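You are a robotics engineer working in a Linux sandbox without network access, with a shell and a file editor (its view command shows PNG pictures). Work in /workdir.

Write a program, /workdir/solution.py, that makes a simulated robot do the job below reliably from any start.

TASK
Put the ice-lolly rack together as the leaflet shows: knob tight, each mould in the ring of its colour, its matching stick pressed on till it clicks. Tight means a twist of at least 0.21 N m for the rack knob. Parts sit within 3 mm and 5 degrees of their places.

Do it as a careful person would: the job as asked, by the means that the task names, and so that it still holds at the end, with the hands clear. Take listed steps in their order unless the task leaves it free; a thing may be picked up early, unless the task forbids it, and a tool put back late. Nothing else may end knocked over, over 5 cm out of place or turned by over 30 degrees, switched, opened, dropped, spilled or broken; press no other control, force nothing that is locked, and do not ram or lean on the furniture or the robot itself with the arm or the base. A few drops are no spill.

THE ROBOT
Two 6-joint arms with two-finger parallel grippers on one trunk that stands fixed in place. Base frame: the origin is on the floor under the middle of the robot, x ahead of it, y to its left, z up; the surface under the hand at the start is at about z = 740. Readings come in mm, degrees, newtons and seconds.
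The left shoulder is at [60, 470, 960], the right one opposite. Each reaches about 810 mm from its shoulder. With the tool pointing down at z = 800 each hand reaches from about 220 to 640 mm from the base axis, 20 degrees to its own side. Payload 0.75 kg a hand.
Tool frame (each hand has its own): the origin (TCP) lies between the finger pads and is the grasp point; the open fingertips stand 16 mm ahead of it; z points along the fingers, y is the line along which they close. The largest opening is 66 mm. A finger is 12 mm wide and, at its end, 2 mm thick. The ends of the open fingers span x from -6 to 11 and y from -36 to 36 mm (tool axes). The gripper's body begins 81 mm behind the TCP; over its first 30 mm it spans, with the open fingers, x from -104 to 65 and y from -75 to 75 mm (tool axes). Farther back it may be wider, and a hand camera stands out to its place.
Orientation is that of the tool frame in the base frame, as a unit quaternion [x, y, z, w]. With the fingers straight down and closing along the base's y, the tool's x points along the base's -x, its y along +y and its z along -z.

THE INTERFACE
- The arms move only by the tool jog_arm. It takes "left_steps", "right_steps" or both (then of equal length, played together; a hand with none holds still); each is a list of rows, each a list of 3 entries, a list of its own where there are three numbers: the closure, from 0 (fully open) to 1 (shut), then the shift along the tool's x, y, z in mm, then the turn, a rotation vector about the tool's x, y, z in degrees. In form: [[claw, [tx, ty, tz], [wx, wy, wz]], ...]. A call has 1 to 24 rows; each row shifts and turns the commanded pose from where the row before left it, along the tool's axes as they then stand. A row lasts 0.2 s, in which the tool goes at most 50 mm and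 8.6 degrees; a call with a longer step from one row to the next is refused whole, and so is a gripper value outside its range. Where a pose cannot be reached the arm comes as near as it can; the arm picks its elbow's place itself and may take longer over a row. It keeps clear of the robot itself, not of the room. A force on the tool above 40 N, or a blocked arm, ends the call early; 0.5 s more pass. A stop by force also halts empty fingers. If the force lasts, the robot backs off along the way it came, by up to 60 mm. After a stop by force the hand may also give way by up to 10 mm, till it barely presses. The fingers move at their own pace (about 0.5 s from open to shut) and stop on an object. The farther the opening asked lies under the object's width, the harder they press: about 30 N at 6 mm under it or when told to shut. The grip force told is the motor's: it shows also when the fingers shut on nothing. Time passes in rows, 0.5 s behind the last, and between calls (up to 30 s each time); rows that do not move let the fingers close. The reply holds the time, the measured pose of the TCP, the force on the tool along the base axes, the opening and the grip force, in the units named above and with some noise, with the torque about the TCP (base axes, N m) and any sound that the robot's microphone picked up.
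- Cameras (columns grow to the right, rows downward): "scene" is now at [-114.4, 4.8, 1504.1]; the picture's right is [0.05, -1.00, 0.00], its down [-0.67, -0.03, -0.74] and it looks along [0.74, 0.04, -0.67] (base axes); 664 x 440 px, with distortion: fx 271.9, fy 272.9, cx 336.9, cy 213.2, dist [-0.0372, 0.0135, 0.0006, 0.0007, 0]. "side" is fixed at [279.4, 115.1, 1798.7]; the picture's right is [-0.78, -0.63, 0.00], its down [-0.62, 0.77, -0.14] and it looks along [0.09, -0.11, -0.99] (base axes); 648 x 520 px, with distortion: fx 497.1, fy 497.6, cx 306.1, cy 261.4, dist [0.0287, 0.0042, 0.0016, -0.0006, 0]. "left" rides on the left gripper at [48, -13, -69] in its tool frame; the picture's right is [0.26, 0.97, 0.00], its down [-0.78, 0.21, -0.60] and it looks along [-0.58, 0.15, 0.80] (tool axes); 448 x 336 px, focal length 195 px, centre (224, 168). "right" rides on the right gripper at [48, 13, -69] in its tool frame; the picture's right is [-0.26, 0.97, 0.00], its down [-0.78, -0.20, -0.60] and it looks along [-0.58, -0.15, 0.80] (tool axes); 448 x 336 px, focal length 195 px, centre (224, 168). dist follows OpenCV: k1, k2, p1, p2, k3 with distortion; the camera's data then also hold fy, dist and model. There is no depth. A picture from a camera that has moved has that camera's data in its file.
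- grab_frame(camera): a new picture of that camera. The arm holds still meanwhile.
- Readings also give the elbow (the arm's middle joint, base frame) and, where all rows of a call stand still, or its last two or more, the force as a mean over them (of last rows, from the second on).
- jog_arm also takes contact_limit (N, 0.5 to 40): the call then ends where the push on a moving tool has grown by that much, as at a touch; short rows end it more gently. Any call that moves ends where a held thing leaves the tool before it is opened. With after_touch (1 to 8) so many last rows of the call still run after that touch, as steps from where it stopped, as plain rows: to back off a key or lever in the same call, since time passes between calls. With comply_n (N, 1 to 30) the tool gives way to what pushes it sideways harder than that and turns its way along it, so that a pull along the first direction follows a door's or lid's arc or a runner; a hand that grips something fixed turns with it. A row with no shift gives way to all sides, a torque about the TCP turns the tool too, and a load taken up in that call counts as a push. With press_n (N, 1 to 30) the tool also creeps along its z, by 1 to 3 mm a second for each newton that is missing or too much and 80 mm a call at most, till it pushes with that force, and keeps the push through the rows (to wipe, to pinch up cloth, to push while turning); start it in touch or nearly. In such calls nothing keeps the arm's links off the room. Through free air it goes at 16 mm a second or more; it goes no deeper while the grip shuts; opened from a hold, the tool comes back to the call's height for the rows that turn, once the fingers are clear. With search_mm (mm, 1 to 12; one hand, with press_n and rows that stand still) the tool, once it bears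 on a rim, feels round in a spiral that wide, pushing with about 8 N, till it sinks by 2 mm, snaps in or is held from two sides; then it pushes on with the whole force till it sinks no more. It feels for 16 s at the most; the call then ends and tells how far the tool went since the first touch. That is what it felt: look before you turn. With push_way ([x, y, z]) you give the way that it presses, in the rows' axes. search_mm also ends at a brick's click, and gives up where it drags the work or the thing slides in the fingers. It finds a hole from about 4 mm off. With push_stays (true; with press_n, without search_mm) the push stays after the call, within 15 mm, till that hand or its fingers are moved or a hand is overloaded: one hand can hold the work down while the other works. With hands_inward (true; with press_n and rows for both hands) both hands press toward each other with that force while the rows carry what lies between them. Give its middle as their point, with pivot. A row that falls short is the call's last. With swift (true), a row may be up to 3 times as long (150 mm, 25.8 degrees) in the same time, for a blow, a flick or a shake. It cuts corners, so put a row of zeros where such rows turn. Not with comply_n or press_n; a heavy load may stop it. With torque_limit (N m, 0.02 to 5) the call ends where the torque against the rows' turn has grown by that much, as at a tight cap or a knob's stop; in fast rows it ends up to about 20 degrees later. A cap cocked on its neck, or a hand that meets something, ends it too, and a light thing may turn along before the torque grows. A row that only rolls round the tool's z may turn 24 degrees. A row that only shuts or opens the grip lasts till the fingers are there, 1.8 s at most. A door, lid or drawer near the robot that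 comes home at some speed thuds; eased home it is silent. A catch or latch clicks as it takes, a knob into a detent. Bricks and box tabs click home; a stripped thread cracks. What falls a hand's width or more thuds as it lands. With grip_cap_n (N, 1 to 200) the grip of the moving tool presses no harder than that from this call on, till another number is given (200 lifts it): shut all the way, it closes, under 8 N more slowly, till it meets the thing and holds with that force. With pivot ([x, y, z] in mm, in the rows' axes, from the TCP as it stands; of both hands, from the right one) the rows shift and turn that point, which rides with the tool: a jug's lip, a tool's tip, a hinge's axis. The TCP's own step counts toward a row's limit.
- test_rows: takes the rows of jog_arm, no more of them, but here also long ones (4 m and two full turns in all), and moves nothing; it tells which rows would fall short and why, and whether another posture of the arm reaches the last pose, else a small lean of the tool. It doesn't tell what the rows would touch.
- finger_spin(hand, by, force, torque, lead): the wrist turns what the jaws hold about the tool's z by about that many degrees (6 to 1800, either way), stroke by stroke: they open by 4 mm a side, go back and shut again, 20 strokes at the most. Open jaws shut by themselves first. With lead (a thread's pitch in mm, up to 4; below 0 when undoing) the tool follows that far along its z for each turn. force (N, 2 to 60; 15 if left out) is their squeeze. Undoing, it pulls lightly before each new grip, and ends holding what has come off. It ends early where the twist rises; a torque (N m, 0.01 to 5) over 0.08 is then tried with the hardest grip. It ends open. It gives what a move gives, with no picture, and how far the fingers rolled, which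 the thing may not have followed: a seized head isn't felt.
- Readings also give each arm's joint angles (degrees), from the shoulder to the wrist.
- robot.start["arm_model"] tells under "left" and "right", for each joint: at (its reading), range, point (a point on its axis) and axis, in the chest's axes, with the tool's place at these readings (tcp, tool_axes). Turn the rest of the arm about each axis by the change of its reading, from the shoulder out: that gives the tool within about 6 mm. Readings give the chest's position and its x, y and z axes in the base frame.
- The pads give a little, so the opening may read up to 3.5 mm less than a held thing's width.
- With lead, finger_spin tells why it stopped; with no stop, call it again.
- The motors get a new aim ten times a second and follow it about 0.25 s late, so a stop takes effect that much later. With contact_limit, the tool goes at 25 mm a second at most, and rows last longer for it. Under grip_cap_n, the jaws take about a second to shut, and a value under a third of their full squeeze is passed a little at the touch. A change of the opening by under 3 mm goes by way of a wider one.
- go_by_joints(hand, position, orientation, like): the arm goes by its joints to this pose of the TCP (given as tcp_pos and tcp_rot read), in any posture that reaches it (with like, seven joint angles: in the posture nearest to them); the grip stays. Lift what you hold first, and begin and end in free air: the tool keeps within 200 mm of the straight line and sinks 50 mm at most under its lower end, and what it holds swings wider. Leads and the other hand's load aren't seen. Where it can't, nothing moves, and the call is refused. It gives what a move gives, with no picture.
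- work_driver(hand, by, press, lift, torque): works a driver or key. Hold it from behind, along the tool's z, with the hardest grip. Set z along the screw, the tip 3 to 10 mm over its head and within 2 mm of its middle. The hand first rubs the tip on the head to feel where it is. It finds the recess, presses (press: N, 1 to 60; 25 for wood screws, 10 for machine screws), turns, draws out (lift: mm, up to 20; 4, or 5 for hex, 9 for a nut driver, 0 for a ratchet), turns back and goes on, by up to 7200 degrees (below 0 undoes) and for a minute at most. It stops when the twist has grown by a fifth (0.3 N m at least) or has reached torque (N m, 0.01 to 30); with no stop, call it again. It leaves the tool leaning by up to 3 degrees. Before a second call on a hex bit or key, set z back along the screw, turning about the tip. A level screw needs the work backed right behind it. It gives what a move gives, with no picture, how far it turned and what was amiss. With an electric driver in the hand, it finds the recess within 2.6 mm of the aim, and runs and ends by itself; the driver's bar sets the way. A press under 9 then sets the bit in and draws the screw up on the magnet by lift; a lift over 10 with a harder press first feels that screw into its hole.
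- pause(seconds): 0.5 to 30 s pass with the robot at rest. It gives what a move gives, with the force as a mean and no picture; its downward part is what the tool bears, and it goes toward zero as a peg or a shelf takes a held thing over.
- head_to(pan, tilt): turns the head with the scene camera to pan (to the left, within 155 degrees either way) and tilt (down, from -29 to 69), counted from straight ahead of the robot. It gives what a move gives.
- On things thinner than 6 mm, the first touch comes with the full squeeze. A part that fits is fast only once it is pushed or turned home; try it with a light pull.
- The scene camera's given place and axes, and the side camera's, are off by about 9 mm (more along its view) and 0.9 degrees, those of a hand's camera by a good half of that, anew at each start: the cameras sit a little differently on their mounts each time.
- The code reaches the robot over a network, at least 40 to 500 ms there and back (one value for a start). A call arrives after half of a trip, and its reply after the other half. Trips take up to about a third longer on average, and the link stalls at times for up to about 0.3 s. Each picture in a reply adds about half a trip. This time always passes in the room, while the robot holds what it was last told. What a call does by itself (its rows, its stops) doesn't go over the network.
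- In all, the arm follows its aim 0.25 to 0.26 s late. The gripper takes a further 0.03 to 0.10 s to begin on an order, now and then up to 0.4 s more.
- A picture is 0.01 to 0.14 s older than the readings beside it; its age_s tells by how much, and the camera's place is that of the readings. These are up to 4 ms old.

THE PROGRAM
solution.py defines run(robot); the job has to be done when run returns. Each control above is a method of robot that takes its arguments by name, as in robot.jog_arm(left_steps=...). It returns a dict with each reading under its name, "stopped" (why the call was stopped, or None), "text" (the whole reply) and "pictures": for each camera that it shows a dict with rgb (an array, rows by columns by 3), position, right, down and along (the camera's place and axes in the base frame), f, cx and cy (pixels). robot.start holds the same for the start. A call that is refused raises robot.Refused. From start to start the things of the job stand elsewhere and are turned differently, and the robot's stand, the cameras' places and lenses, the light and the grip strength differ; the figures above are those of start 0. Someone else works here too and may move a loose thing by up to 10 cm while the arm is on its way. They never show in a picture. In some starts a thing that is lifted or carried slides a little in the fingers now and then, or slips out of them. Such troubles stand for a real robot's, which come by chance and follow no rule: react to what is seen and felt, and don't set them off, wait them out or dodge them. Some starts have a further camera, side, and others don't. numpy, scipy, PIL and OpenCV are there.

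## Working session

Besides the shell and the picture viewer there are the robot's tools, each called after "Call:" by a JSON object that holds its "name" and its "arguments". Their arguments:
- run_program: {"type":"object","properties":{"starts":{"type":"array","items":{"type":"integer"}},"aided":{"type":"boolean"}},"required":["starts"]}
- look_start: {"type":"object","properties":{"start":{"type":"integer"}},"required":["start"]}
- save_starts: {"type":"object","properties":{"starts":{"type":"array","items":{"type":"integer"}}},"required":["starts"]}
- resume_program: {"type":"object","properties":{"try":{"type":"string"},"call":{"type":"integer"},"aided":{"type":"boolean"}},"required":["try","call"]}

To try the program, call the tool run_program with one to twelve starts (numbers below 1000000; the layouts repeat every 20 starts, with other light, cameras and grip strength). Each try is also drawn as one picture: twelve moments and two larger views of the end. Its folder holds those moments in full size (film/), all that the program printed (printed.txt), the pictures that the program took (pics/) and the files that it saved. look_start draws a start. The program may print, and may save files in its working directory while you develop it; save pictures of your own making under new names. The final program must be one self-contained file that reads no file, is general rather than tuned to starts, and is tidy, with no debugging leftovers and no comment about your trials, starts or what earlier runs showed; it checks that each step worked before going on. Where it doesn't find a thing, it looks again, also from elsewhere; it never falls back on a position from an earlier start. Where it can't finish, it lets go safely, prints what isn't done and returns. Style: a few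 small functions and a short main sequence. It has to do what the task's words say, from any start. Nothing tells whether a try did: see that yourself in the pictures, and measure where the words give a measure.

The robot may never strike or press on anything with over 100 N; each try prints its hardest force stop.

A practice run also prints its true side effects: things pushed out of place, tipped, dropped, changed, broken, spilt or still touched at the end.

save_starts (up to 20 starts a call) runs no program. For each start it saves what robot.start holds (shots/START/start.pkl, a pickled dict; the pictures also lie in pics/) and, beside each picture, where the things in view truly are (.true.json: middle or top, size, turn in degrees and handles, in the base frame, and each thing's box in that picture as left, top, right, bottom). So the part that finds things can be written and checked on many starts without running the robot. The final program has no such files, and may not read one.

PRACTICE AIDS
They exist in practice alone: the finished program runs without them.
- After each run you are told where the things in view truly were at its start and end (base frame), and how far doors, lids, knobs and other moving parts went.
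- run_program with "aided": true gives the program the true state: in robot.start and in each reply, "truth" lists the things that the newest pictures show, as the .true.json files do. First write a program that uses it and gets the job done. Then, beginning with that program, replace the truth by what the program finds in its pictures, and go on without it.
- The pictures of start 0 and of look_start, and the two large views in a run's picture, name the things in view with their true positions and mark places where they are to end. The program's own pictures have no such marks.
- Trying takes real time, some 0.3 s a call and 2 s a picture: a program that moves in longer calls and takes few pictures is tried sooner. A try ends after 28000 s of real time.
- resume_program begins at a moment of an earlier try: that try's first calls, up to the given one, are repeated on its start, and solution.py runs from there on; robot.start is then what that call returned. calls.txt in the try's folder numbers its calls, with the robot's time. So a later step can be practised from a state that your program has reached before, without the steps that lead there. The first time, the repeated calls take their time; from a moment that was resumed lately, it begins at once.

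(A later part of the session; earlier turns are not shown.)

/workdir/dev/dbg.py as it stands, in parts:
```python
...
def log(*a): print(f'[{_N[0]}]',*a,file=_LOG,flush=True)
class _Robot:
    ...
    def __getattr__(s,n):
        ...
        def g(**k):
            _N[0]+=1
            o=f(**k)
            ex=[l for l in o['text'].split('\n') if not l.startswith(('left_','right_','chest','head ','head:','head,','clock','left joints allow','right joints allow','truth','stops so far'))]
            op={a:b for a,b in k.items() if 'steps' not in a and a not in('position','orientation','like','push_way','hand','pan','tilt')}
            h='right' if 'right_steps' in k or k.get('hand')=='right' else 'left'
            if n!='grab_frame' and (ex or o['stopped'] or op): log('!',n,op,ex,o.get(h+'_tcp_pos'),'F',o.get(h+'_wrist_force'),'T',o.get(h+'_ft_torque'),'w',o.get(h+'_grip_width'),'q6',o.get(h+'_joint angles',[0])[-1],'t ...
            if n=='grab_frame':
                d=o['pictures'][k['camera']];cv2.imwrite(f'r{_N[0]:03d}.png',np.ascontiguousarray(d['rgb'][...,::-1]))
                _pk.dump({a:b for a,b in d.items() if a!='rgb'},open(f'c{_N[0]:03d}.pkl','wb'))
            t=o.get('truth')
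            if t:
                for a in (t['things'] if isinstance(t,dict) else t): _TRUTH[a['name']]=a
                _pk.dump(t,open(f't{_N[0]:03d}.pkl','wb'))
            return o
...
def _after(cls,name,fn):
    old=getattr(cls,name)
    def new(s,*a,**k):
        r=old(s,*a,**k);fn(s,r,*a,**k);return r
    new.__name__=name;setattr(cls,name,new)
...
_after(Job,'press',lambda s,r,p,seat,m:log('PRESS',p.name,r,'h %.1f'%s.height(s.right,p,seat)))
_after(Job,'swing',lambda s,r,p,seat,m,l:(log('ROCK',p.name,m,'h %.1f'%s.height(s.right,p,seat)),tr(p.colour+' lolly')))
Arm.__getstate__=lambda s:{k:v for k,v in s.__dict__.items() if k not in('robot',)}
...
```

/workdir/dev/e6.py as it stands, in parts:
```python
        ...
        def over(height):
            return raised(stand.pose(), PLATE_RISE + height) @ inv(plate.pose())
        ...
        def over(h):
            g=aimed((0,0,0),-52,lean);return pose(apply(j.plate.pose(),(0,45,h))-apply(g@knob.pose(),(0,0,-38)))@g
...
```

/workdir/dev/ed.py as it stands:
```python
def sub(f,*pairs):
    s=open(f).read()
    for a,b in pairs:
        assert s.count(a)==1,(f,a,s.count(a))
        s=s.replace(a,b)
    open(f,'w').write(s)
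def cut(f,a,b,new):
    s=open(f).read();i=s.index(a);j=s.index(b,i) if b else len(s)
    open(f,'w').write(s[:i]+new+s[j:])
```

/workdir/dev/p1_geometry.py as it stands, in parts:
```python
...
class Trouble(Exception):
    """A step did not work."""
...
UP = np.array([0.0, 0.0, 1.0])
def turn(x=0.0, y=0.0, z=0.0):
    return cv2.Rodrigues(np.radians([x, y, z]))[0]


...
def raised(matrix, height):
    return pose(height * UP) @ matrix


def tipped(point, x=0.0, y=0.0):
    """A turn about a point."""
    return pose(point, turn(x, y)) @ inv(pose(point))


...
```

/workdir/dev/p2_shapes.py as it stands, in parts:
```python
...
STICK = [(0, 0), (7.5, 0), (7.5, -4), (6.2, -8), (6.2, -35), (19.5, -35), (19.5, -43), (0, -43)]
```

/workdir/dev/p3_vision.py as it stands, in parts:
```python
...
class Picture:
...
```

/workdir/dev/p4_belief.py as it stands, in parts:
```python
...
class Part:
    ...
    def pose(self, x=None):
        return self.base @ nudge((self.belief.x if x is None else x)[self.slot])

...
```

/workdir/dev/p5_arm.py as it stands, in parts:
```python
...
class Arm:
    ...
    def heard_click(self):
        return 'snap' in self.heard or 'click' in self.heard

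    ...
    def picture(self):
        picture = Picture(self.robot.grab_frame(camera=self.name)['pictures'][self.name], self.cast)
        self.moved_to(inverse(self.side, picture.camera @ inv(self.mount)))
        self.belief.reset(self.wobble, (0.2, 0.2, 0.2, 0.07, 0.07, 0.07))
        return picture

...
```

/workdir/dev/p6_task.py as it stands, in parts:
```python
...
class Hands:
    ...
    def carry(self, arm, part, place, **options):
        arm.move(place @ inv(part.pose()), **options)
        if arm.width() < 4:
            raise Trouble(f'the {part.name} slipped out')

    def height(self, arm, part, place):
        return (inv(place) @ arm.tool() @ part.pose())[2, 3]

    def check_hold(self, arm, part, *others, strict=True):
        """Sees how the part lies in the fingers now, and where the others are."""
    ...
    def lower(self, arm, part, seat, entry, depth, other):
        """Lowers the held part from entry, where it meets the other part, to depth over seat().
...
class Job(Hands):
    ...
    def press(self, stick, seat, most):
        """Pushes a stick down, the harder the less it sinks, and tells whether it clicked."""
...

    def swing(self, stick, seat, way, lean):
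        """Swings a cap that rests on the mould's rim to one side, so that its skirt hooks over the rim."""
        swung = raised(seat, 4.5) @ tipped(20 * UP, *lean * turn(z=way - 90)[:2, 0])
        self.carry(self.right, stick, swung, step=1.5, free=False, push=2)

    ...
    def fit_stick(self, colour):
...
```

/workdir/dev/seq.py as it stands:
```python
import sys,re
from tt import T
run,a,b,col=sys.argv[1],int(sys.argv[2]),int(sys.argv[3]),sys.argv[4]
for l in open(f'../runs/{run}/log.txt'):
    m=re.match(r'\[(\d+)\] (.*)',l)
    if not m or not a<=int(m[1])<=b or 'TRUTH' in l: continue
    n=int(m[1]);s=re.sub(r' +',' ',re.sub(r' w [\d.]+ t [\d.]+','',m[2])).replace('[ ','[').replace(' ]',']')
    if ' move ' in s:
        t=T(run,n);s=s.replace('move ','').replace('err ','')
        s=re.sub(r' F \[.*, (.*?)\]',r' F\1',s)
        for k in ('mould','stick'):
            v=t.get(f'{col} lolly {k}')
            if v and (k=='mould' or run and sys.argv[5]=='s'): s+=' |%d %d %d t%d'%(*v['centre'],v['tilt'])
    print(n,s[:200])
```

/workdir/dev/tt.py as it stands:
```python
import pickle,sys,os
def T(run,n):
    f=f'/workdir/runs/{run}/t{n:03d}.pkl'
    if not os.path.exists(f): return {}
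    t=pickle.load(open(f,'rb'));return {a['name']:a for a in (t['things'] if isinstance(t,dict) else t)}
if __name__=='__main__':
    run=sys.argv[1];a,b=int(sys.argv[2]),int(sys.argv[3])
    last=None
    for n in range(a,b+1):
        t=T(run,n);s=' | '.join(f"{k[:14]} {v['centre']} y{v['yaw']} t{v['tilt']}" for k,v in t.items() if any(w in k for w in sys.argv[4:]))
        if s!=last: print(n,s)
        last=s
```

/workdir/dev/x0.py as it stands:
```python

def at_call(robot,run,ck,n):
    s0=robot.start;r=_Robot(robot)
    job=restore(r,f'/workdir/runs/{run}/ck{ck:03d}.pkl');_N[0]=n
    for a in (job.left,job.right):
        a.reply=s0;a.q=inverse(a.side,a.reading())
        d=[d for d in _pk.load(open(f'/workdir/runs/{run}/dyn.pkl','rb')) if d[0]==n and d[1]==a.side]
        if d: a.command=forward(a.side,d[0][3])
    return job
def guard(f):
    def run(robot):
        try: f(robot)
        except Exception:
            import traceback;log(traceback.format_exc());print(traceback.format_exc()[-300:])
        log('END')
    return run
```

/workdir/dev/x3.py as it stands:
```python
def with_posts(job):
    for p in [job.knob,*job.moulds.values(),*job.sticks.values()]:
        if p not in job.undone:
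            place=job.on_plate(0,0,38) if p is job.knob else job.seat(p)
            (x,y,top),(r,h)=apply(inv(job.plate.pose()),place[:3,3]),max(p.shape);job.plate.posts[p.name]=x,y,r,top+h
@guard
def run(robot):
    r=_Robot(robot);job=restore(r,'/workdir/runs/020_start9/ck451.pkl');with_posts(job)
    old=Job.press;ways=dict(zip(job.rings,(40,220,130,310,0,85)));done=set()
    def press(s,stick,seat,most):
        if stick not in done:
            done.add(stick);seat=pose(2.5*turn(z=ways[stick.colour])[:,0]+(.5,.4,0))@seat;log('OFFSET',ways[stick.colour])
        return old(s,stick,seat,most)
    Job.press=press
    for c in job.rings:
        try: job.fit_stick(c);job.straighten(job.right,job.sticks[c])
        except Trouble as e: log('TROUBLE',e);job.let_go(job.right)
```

```bash
cd /workdir/dev; python3 seq.py 022_start9 660 692 yellow s | cut -c1-170
```

```text
660 fit yellow stick* 0.77 d[0. -0. -0.1] at[-3.2 0.1 -12.2][-19.5 -0.4 -53.9]; plate 0.70 d[0.3 -0.3 -0.] at[315.5 -21.6 794.8][0. -0. -2.2];
661 r [271.9 -85.2 913.8] [1.6 0.6 0.6] [0.3 0. -0.3] F5.5 |274 -86 793 t0 |276 -86 883 t0
662 fit yellow stick* 0.66 d[-0.1 -0. 0.1] at[-3.1 0.1 -12.3][-19.4 -0.1 -53.9]; plate 0.65 d[0. 0.2 0.3] at[315.5 -21.7 794.8][0. -0. -2.2]; yellow mould 0.69 d[-0.1 1. 
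663 r [271.9 -84.5 895.7] [-0.2 0.3 0.3] [0.1 0. -0.2] F6.2 |274 -86 793 t0 |274 -85 865 t0
664 fit yellow stick* 0.69 d[-0.1 -0.1 0.3] at[-3.1 0.1 -12.6][-19.3 -0.2 -54.]; plate 0.70 d[0.1 0.1 0.2] at[315.5 -21.7 794.8][0. -0. -2.2]; yellow mould 0.47 d[0.1 0. 
664 OFFSET 310
665 r [273.6 -86.4 889.7] [1.5 0.5 0.2] [-0.1 -0.2 0.1] F4.9 |274 -86 793 t0 |277 -88 858 t1
666 r [273.6 -86.4 883.9] [1. -0.2 0.4] [-0. -0.2 0.1] F6.8 |274 -86 793 t0 |277 -88 853 t0
667 r [273.6 -86.4 878.3] [0.9 -0.7 -0.5] [0.1 -0.2 -0.1] F5.1 |274 -86 793 t0 |277 -88 846 t0
668 r [273.6 -86.4 871.8] push3 [-1. -2.7 -5.4] [-0.8 0.6 -0.2] F4.4 |274 -86 793 t0 |274 -91 835 t2
669 r [273.6 -86.4 860.4] push3 [0.9 -0.1 4.2] [0.2 -0.1 0.1] F17.1 |275 -86 793 t2 |276 -88 833 t1
670 r [273.6 -86.4 858.7] push6 [0.9 1.2 5.5] [0.5 -0.5 0.1] F20.1 |275 -86 793 t1 |276 -86 833 t1
671 r [273.6 -86.4 858.1] push9 [0.5 1. 5.7] [0.6 -0.3 -0.1] F22.4 |274 -86 793 t1 |276 -86 833 t1
671 PRESS yellow stick False h 6.4
672 fit yellow stick* 0.62 d[-0.1 -0. 0.6] at[-3.2 0.1 -13.1][-19.3 -0.6 -53.9];
673 r [269.4 -86.8 861.4] push2 [3.2 1.5 2.] [0.6 -0.5 0.] F3.5 |273 -87 793 t1 |274 -87 833 t0
673 ROCK yellow stick 220 h 6.6
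674 r [272.1 -84.5 857.5] push3 [2.9 2.2 3.2] [0.1 -0.3 -0.1] F16.4 |274 -86 793 t2 |276 -85 833 t4
675 r [272.1 -84.5 856.9] push3 [2.8 2.4 3.6] [0.3 -0.4 0.1] F16.8 |274 -86 793 t2 |276 -85 833 t4
676 r [272.1 -84.5 856.9] push6 [2.5 2.2 3.5] [0.4 -0.4 -0.2] F19.9 |274 -86 793 t2 |276 -85 833 t4
677 r [272.1 -84.5 856.9] push9 [2.8 1.7 3.2] [0.5 -0.3 -0.1] F24.5 |274 -87 793 t1 |276 -85 832 t4
677 PRESS yellow stick False h 3.2
678 fit yellow stick* 0.60 d[-0. -0.3 -0.7] at[-4.2 -0. -16.3][-19.6 -0.6 -53.8];
679 r [275.2 -81.8 858.4] push2 [0.7 0.1 1.8] [-0.5 0.1 -0.] F16.4 |275 -86 793 t3 |277 -84 832 t7
679 ROCK yellow stick 40 h 6.4
680 r [272.2 -84.3 854.] push3 [4.2 3.7 6.2] [0.9 -0.9 -0.1] F9.4 |274 -86 794 t3 |277 -83 832 t8
681 r [272.2 -84.3 854.1] push6 [2.3 3. 5.3] [0.7 -0.3 -0.1] F19.3 |273 -87 793 t3 |275 -84 832 t8
682 r [272.2 -84.3 853.6] push9 [1.6 1.2 2.4] [0.4 -0.1 0.] F17.9 |273 -87 793 t0 |274 -86 828 t9
682 PRESS yellow stick False h 2.4
683 fit yellow stick* 0.64 d[-0.2 -0.2 0.1] at[-4. -0. -16.4][-20.4 -0.7 -53.6];
684 r [270.1 -81.1 858.2] push2 [5.3 -3.9 -3.7] [-1.2 -0.3 0.5] F11.1 |274 -86 793 t2 |275 -86 827 t3
684 ROCK yellow stick 130 h 0.9
685 r [272.6 -84. 853.5] push3 [-0.7 0.8 0.9] [0.3 0. 0.] F7.0 |274 -86 793 t1 |273 -85 827 t2
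686 r [272.6 -84. 853.5] push6 [-0.8 0.9 0.9] [0.1 -0. 0.2] F12.8 |274 -86 793 t1 |273 -85 827 t2
687 r [272.6 -84. 853.5] push9 [-0.5 0.1 0.5] [-0. 0.2 -0.1] F16.3 |274 -87 793 t0 |273 -86 826 t1
687 PRESS yellow stick False h 0.5
688 fit yellow stick* 0.63 d[-0.1 -0.1 -0.1] at[-3.9 -0. -16.4][-20.4 -0.6 -53.5];
689 r [275.1 -86.8 858.3] push2 [-4.1 3. -2.3] [0.2 0.4 -0.] F-0.1 |277 -90 795 t5 |274 -88 828 t5
689 ROCK yellow stick 310 h 2.3
690 r [272.7 -83.9 853.6] push3 [2.1 -0.9 0.9] [-0.8 -0.6 0.3] F15.6 |277 -89 793 t3 |276 -88 827 t3
691 r [272.7 -83.9 853.6] push6 [2.3 -1.2 0.8] [-0.3 -0.2 0.3] F16.2 |277 -89 793 t3 |276 -88 827 t3
692 r [272.7 -83.9 853.6] push9 [2.2 -1.3 0.7] [-0.3 -0.1 0.1] F21.2 |277 -89 793 t2 |276 -88 827 t3
692 PRESS yellow stick False h 0.7
```

```bash
cd /workdir/dev; cat p1_geometry.py p2_shapes.py; cat tt.py; cat mont.py
```

```text
"""Assembles the ice-lolly rack: plate, knob, six moulds, six sticks.

Lengths are in mm and angles in degrees. Poses are 4x4 matrices in the base frame.
The arms' readings are some degrees off, so the hand cameras fit the parts' outlines
and one Kalman filter keeps the parts' poses and the arms' errors together.
"""
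from contextlib import suppress
from itertools import product

import cv2
import numpy as np
from numpy.linalg import inv, norm
from scipy.ndimage import gaussian_filter1d, maximum_filter1d, minimum_filter1d
from scipy.optimize import linear_sum_assignment
from scipy.spatial.transform import Rotation


class Trouble(Exception):
    """A step did not work."""


# ---------------------------------------------------------------- geometry

HAND_LENGTH, FOREARM = 199.7, 300.0
UPPER_ARM = np.array([60.0, 0.0, 300.0])
WRIST_TO_TOOL = np.array([[0.0, 0, 1], [0, 1, 0], [-1, 0, 0]])
UP = np.array([0.0, 0.0, 1.0])


def turn(x=0.0, y=0.0, z=0.0):
    return cv2.Rodrigues(np.radians([x, y, z]))[0]


def turn_of(rotation):
    return Rotation.from_matrix(rotation).as_rotvec(degrees=True)


def pose(position=(0, 0, 0), rotation=np.eye(3)):
    matrix = np.eye(4)
    matrix[:3, :3], matrix[:3, 3] = rotation, position
    return matrix


def nudge(six):
    return pose(six[:3], turn(*six[3:]))


def apply(matrix, points):
    return np.asarray(points, float) @ matrix[:3, :3].T + matrix[:3, 3]


def raised(matrix, height):
    return pose(height * UP) @ matrix


def tipped(point, x=0.0, y=0.0):
    """A turn about a point."""
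    return pose(point, turn(x, y)) @ inv(pose(point))


def yaw_of(matrix):
    return np.degrees(np.arctan2(matrix[1, 0], matrix[0, 0]))


def aimed(position, yaw, lean):
    """A tool pose with the fingers down, leaning toward the direction yaw."""
    return pose(position, turn(z=yaw) @ turn(y=180 - lean))


def shoulder(side):
    return np.array([60.0, 470.0 * side, 960.0])


def forward(side, q):
    rotation = turn(z=-side * q[0]) @ turn(y=q[1])
    position = shoulder(side) + rotation @ UPPER_ARM
    rotation = rotation @ turn(y=q[2] - 90)
    position = position + FOREARM * rotation[:, 0]
    rotation = rotation @ turn(x=-side * q[3]) @ turn(y=q[4]) @ turn(x=-side * q[5])
    return pose(position + HAND_LENGTH * rotation[:, 0], rotation @ WRIST_TO_TOOL)


def wrist_of(side, tool):
    return tool[:3, 3] - HAND_LENGTH * tool[:3, 2] - shoulder(side)


def inverse(side, tool):
    wrist = wrist_of(side, tool)
    span, upper = norm(wrist), norm(UPPER_ARM)
    if span >= upper + FOREARM:
        raise Trouble('a pose is out of reach')
    crank = np.arctan2(UPPER_ARM[0], UPPER_ARM[2])
    swing = np.arctan2(wrist[1], wrist[0])
    lift = np.arctan2(norm(wrist[:2]), wrist[2]) - crank
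    lift -= np.arccos((upper ** 2 + span ** 2 - FOREARM ** 2) / (2 * upper * span))
    elbow = np.pi + crank - np.arccos((upper ** 2 + FOREARM ** 2 - span ** 2) / (2 * upper * FOREARM))
    swing, lift, elbow = np.degrees([swing, lift, elbow])
    rest = (turn(z=swing) @ turn(y=lift + elbow - 90)).T @ tool[:3, :3] @ WRIST_TO_TOOL.T
    roll, pitch, spin = Rotation.from_matrix(rest).as_euler('XYX', degrees=True)
    return np.array([-side * swing, lift, elbow, -side * roll, pitch, -side * spin])


# ---------------------------------------------------------------- outlines
# An outline is an array (n, 3, 3): for each point its place, the edge's direction
# and the direction out of the part, all in the part's own frame.

def edge(start, end, outward, count):
    start, end = np.array(start, float), np.array(end, float)
    places = start + (np.arange(count)[:, None] + 0.5) / count * (end - start)
    return np.stack(np.broadcast_arrays(places, (end - start) / norm(end - start), outward), 1)


def hoop(centre, radius, count, outward=(1, 0)):
    angle = np.linspace(0, 2 * np.pi, count, endpoint=False)
    radial = np.c_[np.cos(angle), np.sin(angle), np.zeros(count)]
    return np.stack([centre + radius * radial, np.cross(UP, radial), outward[0] * radial + outward[1] * UP], 1)


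def rectangle(x, y):
    return np.concatenate([edge((s * x, -y, 0), (s * x, y, 0), (s, 0, 0), 36) for s in (1, -1)]
                          + [edge((-x, s * y, 0), (x, s * y, 0), (0, s, 0), 24) for s in (1, -1)])


def lathe(profile, eye):
    """The silhouette of a round part; profile lists (radius, height) from the top down."""
    profile = np.array(profile, float)
    steps = np.diff(profile, axis=0)
    normals = np.c_[-steps[:, 1], steps[:, 0]] / norm(steps, axis=1)[:, None]
    parts = []
    for (radius, height), above, below in zip(profile[1:], normals, normals[1:]):
        if above[0] * below[1] - above[1] * below[0] < -0.3:
            rim = hoop(height * UP, radius, 36, (above + below) / norm(above + below))
            sight, radial = eye - rim[:, 0], np.cross(rim[:, 1], UP)
            facing = [(sight * (n[0] * radial + n[1] * UP)).sum(1) for n in (above, below)]
            parts.append(rim[facing[0] * facing[1] < 0])
    for top, bottom, normal in zip(profile, profile[1:], normals):
        cosine = (top[0] - normal[1] * (eye[2] - top[1]) / max(normal[0], 1e-6)) / max(norm(eye[:2]), 1e-6)
        if normal[0] > 0.8 and abs(cosine) < 1:
            for angle in np.arctan2(eye[1], eye[0]) + np.array([1, -1]) * np.arccos(cosine):
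                radial = np.array([np.cos(angle), np.sin(angle), 0])
                ends = [radius * radial + height * UP for radius, height in (top, bottom)]
                parts.append(edge(*ends, radial, int(top[1] - bottom[1]) // 3 + 1))
    return np.concatenate(parts)


def unhidden(outline, eye, posts):
    """Leaves out the points that lie behind upright posts, each given as x, y, radius and height."""
    for x, y, radius, height in posts:
        sight = outline[:, :1] + np.linspace(0, height / eye[2], 12)[:, None] * (eye - outline[:, :1])
        outline = outline[norm(sight[..., :2] - (x, y), axis=2).min(1) > radius]
    return outline


def fingers(width):
    """The edges of both fingers that the hand's own camera sees, in the tool frame."""
    parts = []
    for s in (1, -1):
        near, far = np.array([8.09, s * (width / 2 + 0.51), 16]), np.array([-2.09, s * (width / 2 + 0.35), 16])
        back, face = np.array([0.197, s * 0.455, -1]), np.array([-0.344, s * 0.09, -1])
        parts += [edge(near + 1.5 * back, near + 26 * back, (1, 0, 0.2), 20),
                  edge(0.8 * near + 0.2 * far, 0.2 * near + 0.8 * far, (0, -s, 0.3), 8),
                  edge(far + 2 * face, far + 45 * face, (-0.6, -s * 0.8, 0), 20)]
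    return np.concatenate(parts)


# Heights count from the table; a round part's origin is the middle of its top.
TABLE = 740.0
RINGS = [(x, y) for x in (42, -42) for y in (-66, 0, 66)]
STAND = rectangle(69.2, 104.6)
PLATE = np.concatenate([rectangle(66, 105)] + [hoop((*ring, 0), 22.8, 30, (-1, 0)) for ring in RINGS])
KNOB = [(0, 0), (12.5, 0), (13.3, -1), (13.3, -13), (9.5, -20), (0, -20)]
MOULD = [(0, 0), (17, 0), (14, -82), (0, -82)]
MOUTH = hoop((0, 0, 0), 14.5, 36)
STICK = [(0, 0), (7.5, 0), (7.5, -4), (6.2, -8), (6.2, -35), (19.5, -35), (19.5, -43), (0, -43)]

import pickle,sys,os
def T(run,n):
    f=f'/workdir/runs/{run}/t{n:03d}.pkl'
    if not os.path.exists(f): return {}
    t=pickle.load(open(f,'rb'));return {a['name']:a for a in (t['things'] if isinstance(t,dict) else t)}
if __name__=='__main__':
    run=sys.argv[1];a,b=int(sys.argv[2]),int(sys.argv[3])
    last=None
    for n in range(a,b+1):
        t=T(run,n);s=' | '.join(f"{k[:14]} {v['centre']} y{v['yaw']} t{v['tilt']}" for k,v in t.items() if any(w in k for w in sys.argv[4:]))
        if s!=last: print(n,s)
        last=s
import cv2,numpy as np,glob,sys,os
def mont(fs,out,cols=4,scale=1,crop=None):
    ims=[]
    for f in fs:
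        i=cv2.imread(f) if isinstance(f,str) else f
        if crop: i=i[crop[1]:crop[3],crop[0]:crop[2]]
        i=cv2.resize(i,None,fx=scale,fy=scale,interpolation=cv2.INTER_CUBIC)
        if isinstance(f,str): cv2.putText(i,os.path.basename(f)[:-4],(5,20),0,0.6,(0,255,255),2)
        ims.append(i)
    H=max(i.shape[0] for i in ims);W=max(i.shape[1] for i in ims)
    ims=[cv2.copyMakeBorder(i,0,H-i.shape[0],0,W-i.shape[1],0) for i in ims]
    while len(ims)%cols: ims.append(ims[0]*0)
    cv2.imwrite(out,np.vstack([np.hstack(ims[i:i+cols]) for i in range(0,len(ims),cols)]))
if __name__=='__main__':
    mont(sys.argv[4:],sys.argv[1],int(sys.argv[2]),float(sys.argv[3]))
```

```bash
cd /workdir/runs/022_start9; sed -n 1,3p calls.txt; grep -n -i "snap\|heard" calls.txt | head; grep -i "heard" log.txt | cut -c1-150; cd /workdir/dev; python3 seq.py 022_start9 693 760 yellow s | grep -v fit | cut -c1-130 | awk 'NR%3==0'
```

```text
1 1.9 s go_by_joints
2 4.0 s go_by_joints
3 5.7 s head_to
[523] ! jog_arm {} ['heard: snap'] [353.3, -83.8, 856.9] F [1.2, 2.6, 16.1] T [-0.48, 0.19, -0.13] w 11.8 q6 31.2 t 963.0
[578] ! jog_arm {} ['heard: snap'] [359.4, -17.5, 855.2] F [5.5, 8.3, 13.2] T [-0.44, 0.37, -0.06] w 11.8 q6 21.2 t 1055.1
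[639] ! jog_arm {} ['heard: snap'] [360.2, 46.5, 855.5] F [-0.1, -4.2, 11.4] T [0.38, -0.31, 0.13] w 11.8 q6 24.2 t 1156.2
[797] ! jog_arm {} ['heard: snap'] [270.9, -19.2, 857.0] F [0.5, 6.1, 13.9] T [0.02, -0.1, -0.01] w 12.0 q6 35.2 t 1413.3
[903] ! jog_arm {} ['heard: snap'] [265.3, 45.8, 855.5] F [-1.1, 4.9, 12.1] T [-0.34, -0.12, -0.26] w 11.8 q6 92.8 t 1589.3
695 r [272.7 -83.8 853.5] push3 [1.3 -1.5 0.8] [-0.3 0.3 -0.4] F17.5 |275 -89 793 t2 |275 -88 827 t2
697 PRESS yellow stick False h 0.8
700 r [272.8 -83.8 853.4] push3 [2.7 0.4 1.5] [0.1 -0.7 0.4] F7.5 |275 -89 794 t5 |276 -86 827 t5
702 PRESS yellow stick False h 1.3
705 r [273. -83.8 853.4] push3 [1. -0.6 1.] [-0.8 0. 0.5] F16.5 |276 -89 793 t3 |275 -87 827 t3
707 PRESS yellow stick False h 0.8
710 r [273. -83.8 853.5] push3 [2.9 0.2 1.4] [0.1 -0.3 0.1] F5.9 |275 -89 794 t5 |276 -86 827 t5
712 PRESS yellow stick False h 1.1
715 r [273.2 -83.6 853.5] push3 [0.8 -1.7 0.6] [-0.9 0.3 -0.2] F17.8 |276 -88 793 t1 |275 -88 826 t1
717 PRESS yellow stick False h 0.5
720 r [273.1 -83.7 853.5] push3 [4.1 1. 1.6] [0.2 -0.6 0.] F5.1 |274 -90 794 t8 |277 -86 827 t8
722 PRESS yellow stick False h 1.4
725 r [273.3 -83.5 853.4] push3 [2.3 1. 2.1] [0.2 -0.1 -0.2] F6.8 |274 -88 794 t6 |276 -85 828 t7
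727 PRESS yellow stick False h 1.8
730 r [273.5 -83.5 853.3] push3 [4.5 -2.4 1.8] [-0.7 -0.9 0.3] F16.2 |278 -93 794 t6 |279 -89 827 t6
732 PRESS yellow stick False h 1.8
735 r [273.6 -83.4 853.2] push3 [1.6 0.1 1.5] [-0.2 0.1 -0.5] F16.0 |270 -90 794 t10 |274 -87 827 t10
737 PRESS yellow stick False h 1.4
740 r [273.8 -83.3 853.2] push3 [4.6 -0.4 1.5] [-0. -0.6 0.4] F5.9 |271 -93 795 t13 |277 -88 827 t13
742 PRESS yellow stick False h 1.4
745 r [274. -83.1 853.2] push3 [1.8 -1.5 1.5] [-0.7 -0.1 0.1] F17.8 |273 -92 794 t8 |276 -88 827 t8
747 PRESS yellow stick False h 1.5
750 r [274.1 -83.1 853.2] push3 [4.4 -0.4 1.3] [0. -0.3 0.1] F3.3 |271 -93 795 t13 |277 -88 827 t13
752 PRESS yellow stick False h 1.2
754 r grip 52.0 51.8 0.0 [278.6 -83.1 854.7]
759 r [502.2 -338.8 909.5] [-0.2 0.8 1.] [-0.1 0.2 0.] F5.6 |272 -93 795 t14 |279 -89 827 t14
```

```bash
cd /workdir/dev; python3 mont.py /tmp/m.png 3 1.2 ../runs/022_start9/r678.png ../runs/022_start9/r683.png ../runs/022_start9/r688.png ../runs/022_start9/r693.png ../runs/022_start9/r703.png ../runs/022_start9/r748.png
```

```text
(no output)
```

View /tmp/m.png

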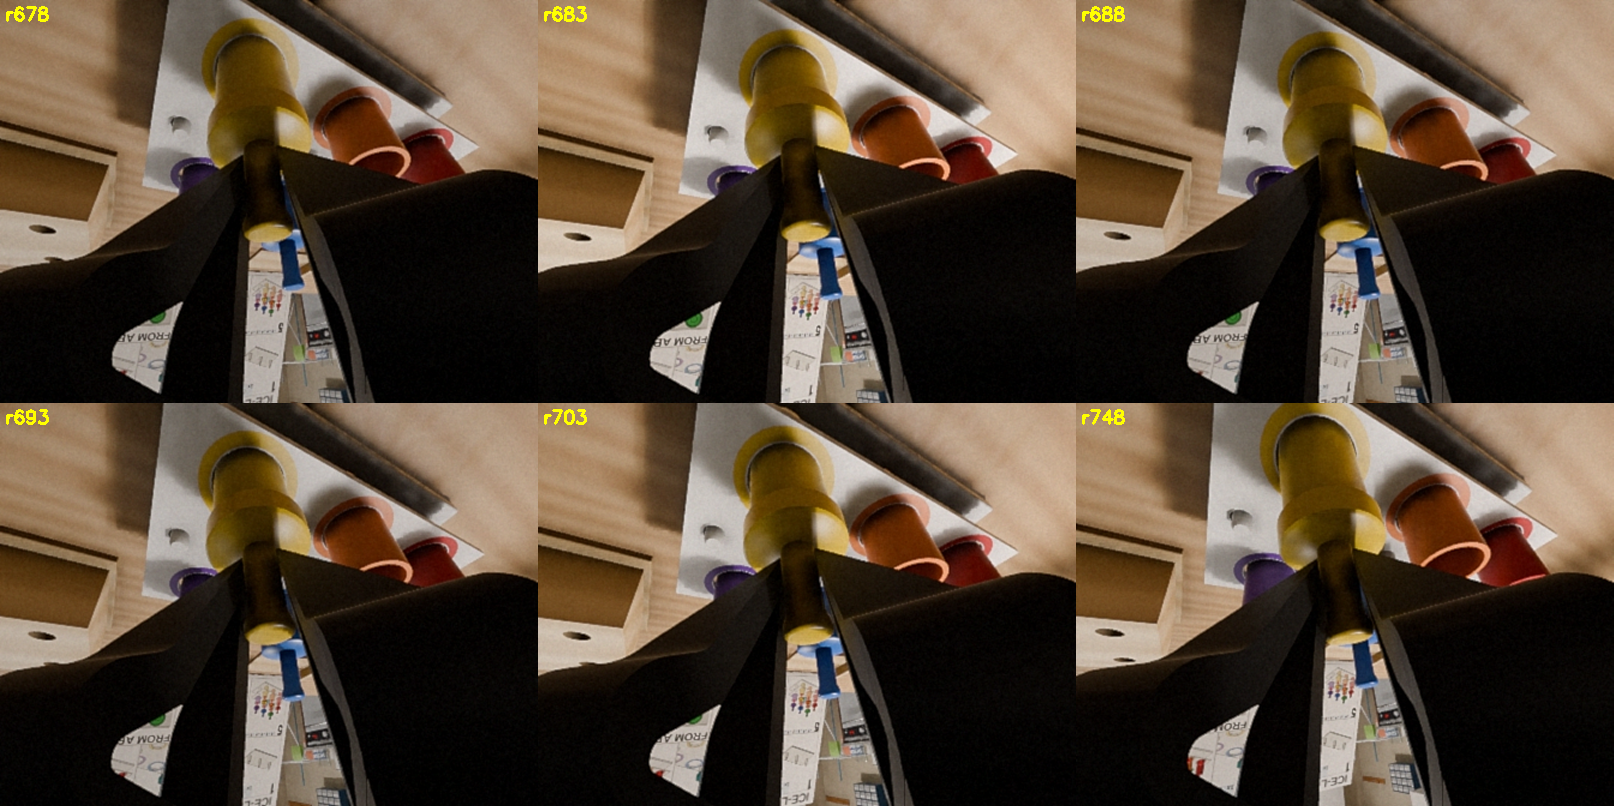

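```bash
cd /workdir; ls runs/020_start9/*.py runs/020_start9/*.txt 2>/dev/null; grep -n "def rock" -A48 runs/020_start9/solution.py 2>/dev/null | head -70; python3 dev/st.py 020 2>/dev/null | cut -c1-250 | head -60; cat dev/st.py
```

```text
runs/020_start9/calls.txt
runs/020_start9/log.txt
runs/020_start9/printed.txt
runs/020_start9/solution.py
965:    def rock(self, stick, seat, lean):
966-        """Works a cap that rests on the mould's rim over it."""
967-        for angle in range(0, 361, 45):
968-            rocked = raised(seat, 5) @ tipped(STICK[-1][1] * UP, *lean * turn(z=angle)[:2, 0])
969-            self.carry(self.right, stick, rocked, step=2, free=False, push=3)
970-            if self.height(self.right, stick, seat) < 4:
971-                break
972-
973-    def fit_stick(self, colour):
974-        arm, stick, mould = self.right, self.sticks[colour], self.moulds[colour]
975-        if stick in self.inserted:
976-            self.find(arm, self.plate, 40)
977-            mould.put(self.seat(mould), standing(1))
978-            stick.put(raised(self.seat(stick), 4), (2, 2, 3, 2, 2, 0.1))
979-            self.pick(arm, stick, *self.grasp_for(arm, stick))
980-        else:
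981-            self.insert_stick(stick, mould)
982-        self.commit(arm)
983-        seat, arm.heard = raised(mould.pose(), STICK_RISE - MOULD_RISE), ''
984-        for most, lean in ((9, 5), (12, 6), (15, 7), (18, 0)):
985-            if self.press(stick, seat, most):
986-                self.release(arm, stick, self.seat(stick))
987-                return
988-            self.rock(stick, seat, lean)
989-        raise Trouble(f'the {stick.name} does not click')
990-
991-    def fill(self, arm, fit, parts, colours):
992-        """Fits the parts of these colours and returns the colours that are done."""
993-        return [colour for colour in colours
994-                if self.attempt(fit, colour) and self.attempt(self.straighten, arm, parts[colour])]
995-
996-
997-def run(robot):
998-    job = Job(robot)
999-    rack = (job.prepare, job.draw_stand_near, job.fit_plate, job.start_knob, job.tighten_knob, job.read_rings)
1000-    if all(job.attempt(step) for step in rack):
1001-        colours = job.fill(job.left, job.fit_mould, job.moulds, job.rings)
1002-        if job.attempt(job.meet_rack):
1003-            job.fill(job.right, job.fit_stick, job.sticks, colours)
1004-    job.attempt(job.clear_hands)
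1005-    print('Not done: ' + ', '.join(part.name for part in job.undone) if job.undone else 'The rack is complete.')
1006-
1007-# ================= development only
1008-import pickle as _pk, os as _os
1009-np.set_printoptions(precision=1,suppress=True,linewidth=200)
1010-_LOG=open('log.txt','w');_N=[0];_REC=[];_TRUTH={};_DYN=[]
1011-def log(*a): print(f'[{_N[0]}]',*a,file=_LOG,flush=True)
1012-class _Robot:
1013-    def __init__(s,r): s._r=r;s.start=r.start;s.Refused=r.Refused
import sys,re,glob
for d in sorted(glob.glob('../runs/%s_*'%sys.argv[1]),key=lambda d:int(d.split('start')[1])):
    o=[]
    for s in open(d+'/log.txt').read().split('=== STEP ')[1:]:
        h=s.split('\n')[0].split();n=h[0]
        c=''.join('%s,'%m for m in re.findall(r'SINK .*? h ([-\d]+)\.\d CAUGHT',s))
        p=''.join(('R%s'%m[2].split('.')[0] if m[0]=='ROCK' else 'p' if m[1]=='False' else '') for m in re.findall(r'(PRESS|ROCK) \w+ stick (\w+) h ([-\d.]+)',s))
        u='u'*s.count('UPRIGHT False');t='!'*('TROUBLE' in s)
        if c or p or u or t: o.append(n.replace('fit_','')[:6]+('-'+h[-2 if n=='straighten' else -1][:3] if len(h)>1 else '')+':'+c+p+u+t)
    print(d[8:],' '.join(o))
```

```bash
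cd /workdir/dev; python3 st.py 020 | sed -e 's/mould-[a-z]*:[0-9,]* //g' | cut -c1-250; sed -n 950,964p ../runs/020_start9/solution.py
```

```text
020_start9 start_:12,22, stick-blu:pR2 straig-gre:! stick-yel:pR3pR3pR3pR3! stick-yel:! stick-yel:! stick-yel:! stick-ora:! stick-ora:! stick-red:!
020_start11 start_:12, stick-pur:pR4pR1 stick-yel:pR4pR3 stick-ora:pR3 stick-red:pR1
020_start13 stick-pur:pR4pR3pR2 stick-blu:pR4pR3 stick-red:pR2
020_start14 draw_s:! stick-pur:pR0 stick-blu:pR6pR0 stick-gre:pR0
020_start15 plate:12, stick-yel:pR3 stick-ora:pR3pR1
020_start16 start_:11, stick-pur:pR1 stick-gre:pR5pR4pR3pR2! stick-gre:pR5pR5pR3pR2! stick-gre:pR5pR1 stick-yel:pR4pR3
020_start17 stick-yel:pR5pR-1
020_start18 start_:! stick-gre:pR3 stick-yel:pR3pR4pR3pR3! stick-yel:pR4pR3pR2pR1! stick-yel:pR1
020_start19 mould-ora:30,
020_start20 plate:16,16,16, stick-yel:pR5
020_start26 stick-pur:pR2 stick-blu:pR3pR2pR2pR2! stick-blu:pR-2 stick-yel:pR3pR2pR1pR1! stick-yel:pR4pR3pR3pR3! stick-yel:pR4 stick-ora:pR3pR1
020_start28 start_:13,13,13, stick-ora:pR5pR2pR-2
            self.check_hold(arm, stick, self.plate, mould)
        self.inserted.add(stick)

    def press(self, stick, seat, most):
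        """Pushes a stick down, the harder the less it sinks, and tells whether it clicked."""
        arm, force = self.right, 0
        while force <= most:
            goal = max(self.height(arm, stick, seat) - 6, 0)
            self.carry(arm, stick, raised(seat, goal), step=3, free=goal > 14 and not force, push=force)
            if 'snap' in arm.heard or 'click' in arm.heard:
                return True
            if goal == 0 or self.height(arm, stick, seat) > goal + 2.5:
                force += 3
        return False
```

```bash
cd /workdir; grep -l search_mm runs/*/solution.py | tr '\n' ' '; echo; grep -h "search_mm" runs/*/log.txt | cut -c1-330 | head -12; grep -l "press_n" runs/*/solution.py | tr '\n' ' '
```

```text
runs/015_start1/solution.py 
[569] ! jog_arm {'press_n': 12, 'search_mm': 3} ['the right tool went since the first touch: [-1.5, -2.6, -1.1]'] [348.5, 42.5, 862.6] F [-3.2, -12.2, 6.8] T [0.52, -0.23, 0.13] w 11.5 q6 31.0 t 745.8
runs/010_start0/solution.py runs/012_start0/solution.py runs/012_start10/solution.py runs/012_start6/solution.py runs/013_start0/solution.py runs/013_start10/solution.py runs/013_start6/solution.py runs/015_start1/solution.py 
```

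```bash
cd /workdir/dev; cat > j12.py <<'E'
import re,glob,sys
for d in sorted(glob.glob('../runs/%s_*'%sys.argv[1]),key=lambda d:int(d.split('start')[1]))[:int(sys.argv[2])]:
    for s in open(d+'/log.txt').read().split('=== STEP ')[1:]:
        if not s.startswith('fit_stick'): continue
        L=s.split('\n');k=[i for i,l in enumerate(L) if 'PRESS' in l]
        if not k: continue
        o=[]
        for l in L[:k[0]][::-1]:
            if ' fit ' in l and 'mould' in l: break
            m=re.search(r'move \[(.*?)\] (push\d+)? err \[(.*?)\].* F \[(.*?)\]',l)
            if m:
                g=[float(v) for v in m[1].split()];e=[float(v) for v in m[3].split()];F=float(m[4].split(',')[2])
                o.append((g[2]+e[2],m[2] or '',F))
        o=o[::-1]
        if o: print(d[12:],L[0].split()[-1][:3],L[k[0]].split()[4][0],' '.join('%.0f%s(%.0f)'%(z-858,p.replace('push','p'),F) for z,p,F in o))
E
python3 j12.py 020 7
```

```text
start9 pur T 30(6) 26(4) 22(8) 18(8) 17(10) 10p3(10) 3p3(10) -2p3(10)
start9 blu F 28(6) 26(7) 18p3(11) 12p3(10) 6p3(10) 6p3(11) 5p6(20) 5p9(21)
start9 gre T 28(5) 23(7) 20(3) 14p3(10) 7p3(10) 1p3(10) -1p3(12)
start9 yel F 30(4) 27(7) 21(3) 18(10) 12p3(11) 6p3(12) 5p3(17) 5p6(20) 4p9(24)
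start9 red T 29(5) 26(5) 19p3(10) 14p3(11) 8p3(8) 1p3(10) -0p3(12)
start11 pur F 31(6) 26(8) 22(7) 19(11) 12p3(12) 7p3(15) 7p3(18) 6p6(22) 5p9(26)
start11 blu T 31(5) 26(7) 21(6) 19(7) 12p3(11) 5p3(9) -0p3(15)
start11 gre T 28(6) 23(7) 19(5) 18(10) 11p3(10) 2p3(7) -1p3(11)
start11 yel F 30(3) 27(8) 20p3(9) 14p3(12) 8p3(8) 7p3(17) 6p6(23) 6p9(22)
start11 ora F 30(6) 26(8) 21(8) 18(7) 11p3(11) 6p3(15) 6p3(18) 5p6(23) 5p9(24)
start11 red F 29(5) 24(8) 20(3) 18(12) 10p3(8) 6p3(18) 5p6(22) 5p9(24)
start13 pur F 33(5) 28(6) 23(7) 18(6) 15(6) 10(7) 6(10) 6p3(14) 6p6(17) 6p9(25)
start13 blu F 32(5) 26(3) 21(6) 19(10) 12p3(10) 7p3(10) 6p3(15) 6p6(19) 6p9(18)
start13 gre T 30(-4) 26(5) 21(7) 17(5) 17(6) 12p3(9) 7p3(12) 1p3(8)
start13 yel T 33(5) 29(6) 24(6) 20(8) 17(11) 10p3(8) 4p3(10) 1p3(10)
start13 ora T 32(6) 26(4) 21(6) 18(9) 11p3(7) 4p3(10) -2p3(13)
start13 red F 30(4) 23(5) 19(9) 18(8) 13p3(9) 8p3(10) 5p3(13) 5p6(18) 4p9(17)
start14 pur F 28(6) 22(6) 18(10) 18(10) 8p3(8) 7p3(16) 6p6(24) 6p9(24)
start14 blu F 33(6) 27(6) 22(6) 20(10) 12p3(8) 7p3(13) 7p3(18) 7p6(17) 6p9(24)
start14 gre F 32(5) 28(7) 21p3(6) 14p3(9) 8p3(13) 8p3(16) 8p6(15) 8p9(25)
start14 yel T 32(6) 26(8) 20(5) 18(11) 12p3(11) 6p3(11) -0p3(10)
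start14 ora T 31(5) 26(6) 20(6) 18(11) 11p3(11) 2p3(7) -0p3(17)
start14 red T 28(4) 23(7) 19(5) 18(10) 11p3(10) 4p3(9) -1p3(17)
start15 pur T 32(3) 25(6) 21(7) 19(9) 12p3(11) 6p3(9) 0p3(10)
start15 blu T 29(4) 25(4) 20(6) 18(11) 10p3(10) 4p3(11) -1p3(14)
start15 gre T 27(2) 25(7) 18p3(9) 13p3(10) 8p3(10) 2p3(10) -1p3(10)
start15 yel F 33(3) 28(7) 23(8) 18(6) 12(6) 8(12) 8(16) 7p3(18) 7p6(17) 7p9(25)
start15 ora F 30(5) 26(8) 21(7) 19(10) 12p3(7) 7p3(15) 6p3(19) 6p6(20) 6p9(20)
start15 red T 31(5) 24(2) 17(5) 16(8) 11p3(10) 6p3(10) 1p3(10)
start16 pur F 32(4) 26(4) 21(8) 19(9) 12p3(9) 6p3(12) 6p3(18) 5p6(22) 5p9(28)
start16 blu T 30(5) 26(6) 21(4) 19(7) 12p3(10) 5p3(10) -1p3(13)
start16 gre F 31(4) 27(6) 22(6) 19(8) 12p3(9) 6p3(14) 6p3(18) 6p6(12) 6p9(20)
start16 gre F 75(-2) 44(-1) 17(5) 5(5) 5(3) 4p3(10) 4p6(20) 4p9(24)
start16 gre F 75(-3) 43(-1) 19(6) 6(5) 6(4) 5p3(16) 5p6(14) 5p9(23)
start16 yel F 34(5) 28(6) 24(7) 20(8) 16(10) 9p3(11) 6p3(19) 6p6(23) 5p9(27)
start16 ora T 32(5) 27(7) 21(4) 19(9) 12p3(11) 4p3(10) 0p3(16)
start16 red T 32(3) 27(5) 23(6) 19(8) 18(9) 12p3(10) 5p3(10) -0p3(9)
start17 pur T 31(6) 26(5) 21(7) 19(9) 13p3(9) 7p3(10) 1p3(8)
start17 blu T 30(6) 26(8) 21(3) 19(10) 11p3(6) 3p3(10) -0p3(13)
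start17 gre T 30(5) 24(5) 21(7) 15p3(5) 8p3(10) 3p3(11) 0p3(11)
start17 yel F 31(-2) 26(6) 19(5) 13(6) 9(6) 7(11) 7p3(12) 7p6(19) 6p9(26)
start17 ora T 30(6) 26(6) 21(7) 19(9) 11p3(11) 6p3(12) 1p3(11) 0p3(11)
start17 red T 29(5) 26(7) 19p3(10) 12p3(10) 7p3(6) 0p3(10)
```

```bash
cd /workdir/dev; cat ed.py; python3 - <<'E'
from ed import sub,cut
sub('p5_arm.py',"""        picture = Picture(self.robot.grab_frame(camera=self.name)['pictures'][self.name], self.cast)
""","""        reply = self.robot.grab_frame(camera=self.name)
        self.heard += reply['text'].lower()
        picture = Picture(reply['pictures'][self.name], self.cast)
""")
sub('dbg.py',"""            if n=='grab_frame':
""","""            if n=='grab_frame':
                if 'heard' in o['text']: log('! grab_frame',[l for l in ex if 'heard' in l])
""")
s=open('p6_task.py').read()
a=s.index('    def swing(');b=s.index('    def fit_stick(')
s=s[:a]+'''    def rock(self, stick, seat, way, lean):
        """Tips a cap that rests on the mould's rim about its own middle and tells whether it dropped."""
        rocked = raised(seat, 5) @ tipped(STICK[-1][1] * UP, *lean * turn(z=way - 90)[:2, 0])
        self.carry(self.right, stick, rocked, step=2, free=False, push=3)
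        return self.height(self.right, stick, seat) < 3.5

    def press_home(self, stick, seat):
        """Presses a stick on; a cap that sticks on the rim is rocked all round till it slips over."""
        arm = self.right
        arm.heard = ''
        self.press(stick, pose((-0.5, -0.4, 0)) @ seat, 6)
        for lean, way in product((6, 8, 10), range(0, 360, 45)):
            if way == 0 and not arm.heard_click():
                self.check_hold(arm, stick)
            if arm.heard_click():
                return
            if (self.rock(stick, seat, way, lean) or way == 315) and not self.press(stick, seat, 9):
                self.check_hold(arm, stick)
        if not arm.heard_click():
            raise Trouble(f'the {stick.name} does not click')

'''+s[b:]
open('p6_task.py','w').write(s)
sub('dbg.py',"_after(Job,'swing',","_after(Job,'rock',")
E
./mk.sh dbg.py x0.py x3.py
```

```text
def sub(f,*pairs):
    s=open(f).read()
    for a,b in pairs:
        assert s.count(a)==1,(f,a,s.count(a))
        s=s.replace(a,b)
    open(f,'w').write(s)
def cut(f,a,b,new):
    s=open(f).read();i=s.index(a);j=s.index(b,i) if b else len(s)
    open(f,'w').write(s[:i]+new+s[j:])
1155 ../solution.pyTraceback (most recent call last):
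  File "<stdin>", line 2, in <module>
  File "/workdir/dev/ed.py", line 3, in sub
    for a,b in pairs:
        ^^^
ValueError: too many values to unpack (expected 2)
```

```bash
cd /workdir/dev; python3 - <<'E'
from ed import sub,cut
sub('p5_arm.py',("""        picture = Picture(self.robot.grab_frame(camera=self.name)['pictures'][self.name], self.cast)
""","""        reply = self.robot.grab_frame(camera=self.name)
        self.heard += reply['text'].lower()
        picture = Picture(reply['pictures'][self.name], self.cast)
"""))
sub('dbg.py',("""            if n=='grab_frame':
""","""            if n=='grab_frame':
                if 'heard' in o['text']: log('! grab_frame',[l for l in ex if 'heard' in l])
"""),("_after(Job,'swing',","_after(Job,'rock',"))
cut('p6_task.py','    def swing(','    def fit_stick(','''    def rock(self, stick, seat, way, lean):
        """Tips a cap that rests on the mould's rim about its own middle and tells whether it dropped."""
        rocked = raised(seat, 5) @ tipped(STICK[-1][1] * UP, *lean * turn(z=way - 90)[:2, 0])
        self.carry(self.right, stick, rocked, step=2, free=False, push=3)
        return self.height(self.right, stick, seat) < 3.5

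    def press_home(self, stick, seat):
        """Presses a stick on; a cap that sticks on the rim is rocked all round till it slips over."""
        arm = self.right
        arm.heard = ''
        self.press(stick, pose((-0.5, -0.4, 0)) @ seat, 6)
        for lean, way in product((6, 8, 10), range(0, 360, 45)):
            if way == 0 and not arm.heard_click():
                self.check_hold(arm, stick)
            if arm.heard_click():
                return
            if (self.rock(stick, seat, way, lean) or way == 315) and not self.press(stick, seat, 9):
                self.check_hold(arm, stick)
        if not arm.heard_click():
            raise Trouble(f'the {stick.name} does not click')

''')
E
./mk.sh dbg.py x0.py x3.py
```

```text
1162 ../solution.py
```

Call:
{"name": "resume_program", "arguments": {"try": "020_start9", "call": 451, "aided": true}}

```text
start 9: the program ran to its end; ended at 1356 s after 305 calls; force stops 0; side effects: none; picture: runs/023_start9/film.png
truly, at the start (base frame, mm): lolly stand middle [463.0, -27.0, 774.0], turned -90.0 degrees; lolly rack plate middle [627.0, 230.0, 770.0], turned -90.0 degrees; red lolly mould middle [497.0, 230.0, 789.0], turned 180.0 degrees; orange lolly mould middle [427.0, 300.0, 789.0], turned 180.0 degrees; yellow lolly mould middle [497.0, 160.0, 789.0], turned 180.0 degrees; green lolly mould middle [427.0, 160.0, 789.0], turned 180.0 degrees; blue lolly mould middle [497.0, 300.0, 789.0], turned 180.0 degrees; purple lolly mould middle [427.0, 230.0, 789.0], turned 180.0 degrees; rack knob middle [627.0, 85.0, 767.0], turned 180.0 degrees; red lolly stick middle [437.0, -334.0, 807.0], turned 176.0 degrees; orange lolly stick middle [507.0, -339.0, 807.0], turned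 176.0 degrees; yellow lolly stick middle [517.0, -199.0, 807.0], turned 176.0 degrees; green lolly stick middle [447.0, -195.0, 807.0], turned 176.0 degrees; blue lolly stick middle [442.0, -264.0, 807.0], turned 176.0 degrees; purple lolly stick middle [512.0, -269.0, 807.0], turned 176.0 degrees; stick block middle [477.0, -267.0, 774.0], turned -94.0 degrees
truly, at the end (base frame, mm): lolly stand middle [317.0, -22.0, 774.0], turned -92.0 degrees; lolly rack plate middle [318.0, -23.0, 792.0], turned -92.0 degrees; red lolly mould middle [277.0, 44.0, 793.0], turned -175.0 degrees; orange lolly mould middle [276.0, -22.0, 793.0], turned -167.0 degrees; yellow lolly mould middle [273.0, -88.0, 793.0], turned -176.0 degrees; green lolly mould middle [362.0, 42.0, 793.0], turned -175.0 degrees; blue lolly mould middle [360.0, -23.0, 793.0], turned -174.0 degrees; purple lolly mould middle [357.0, -91.0, 793.0], turned -164.0 degrees; rack knob middle [317.0, -22.0, 814.0], turned 163.0 degrees; red lolly stick middle [277.0, 44.0, 827.0], turned 176.0 degrees; orange lolly stick middle [275.0, -22.0, 827.0], turned 175.0 degrees; yellow lolly stick middle [272.0, -88.0, 827.0], turned 178.0 degrees; green lolly stick middle [363.0, 42.0, 827.0], turned 177.0 degrees; blue lolly stick middle [361.0, -23.0, 827.0], turned 175.0 degrees; purple lolly stick middle [357.0, -91.0, 827.0], turned 174.0 degrees; mould board middle [462.0, 230.0, 750.0], turned -90.0 degrees
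```

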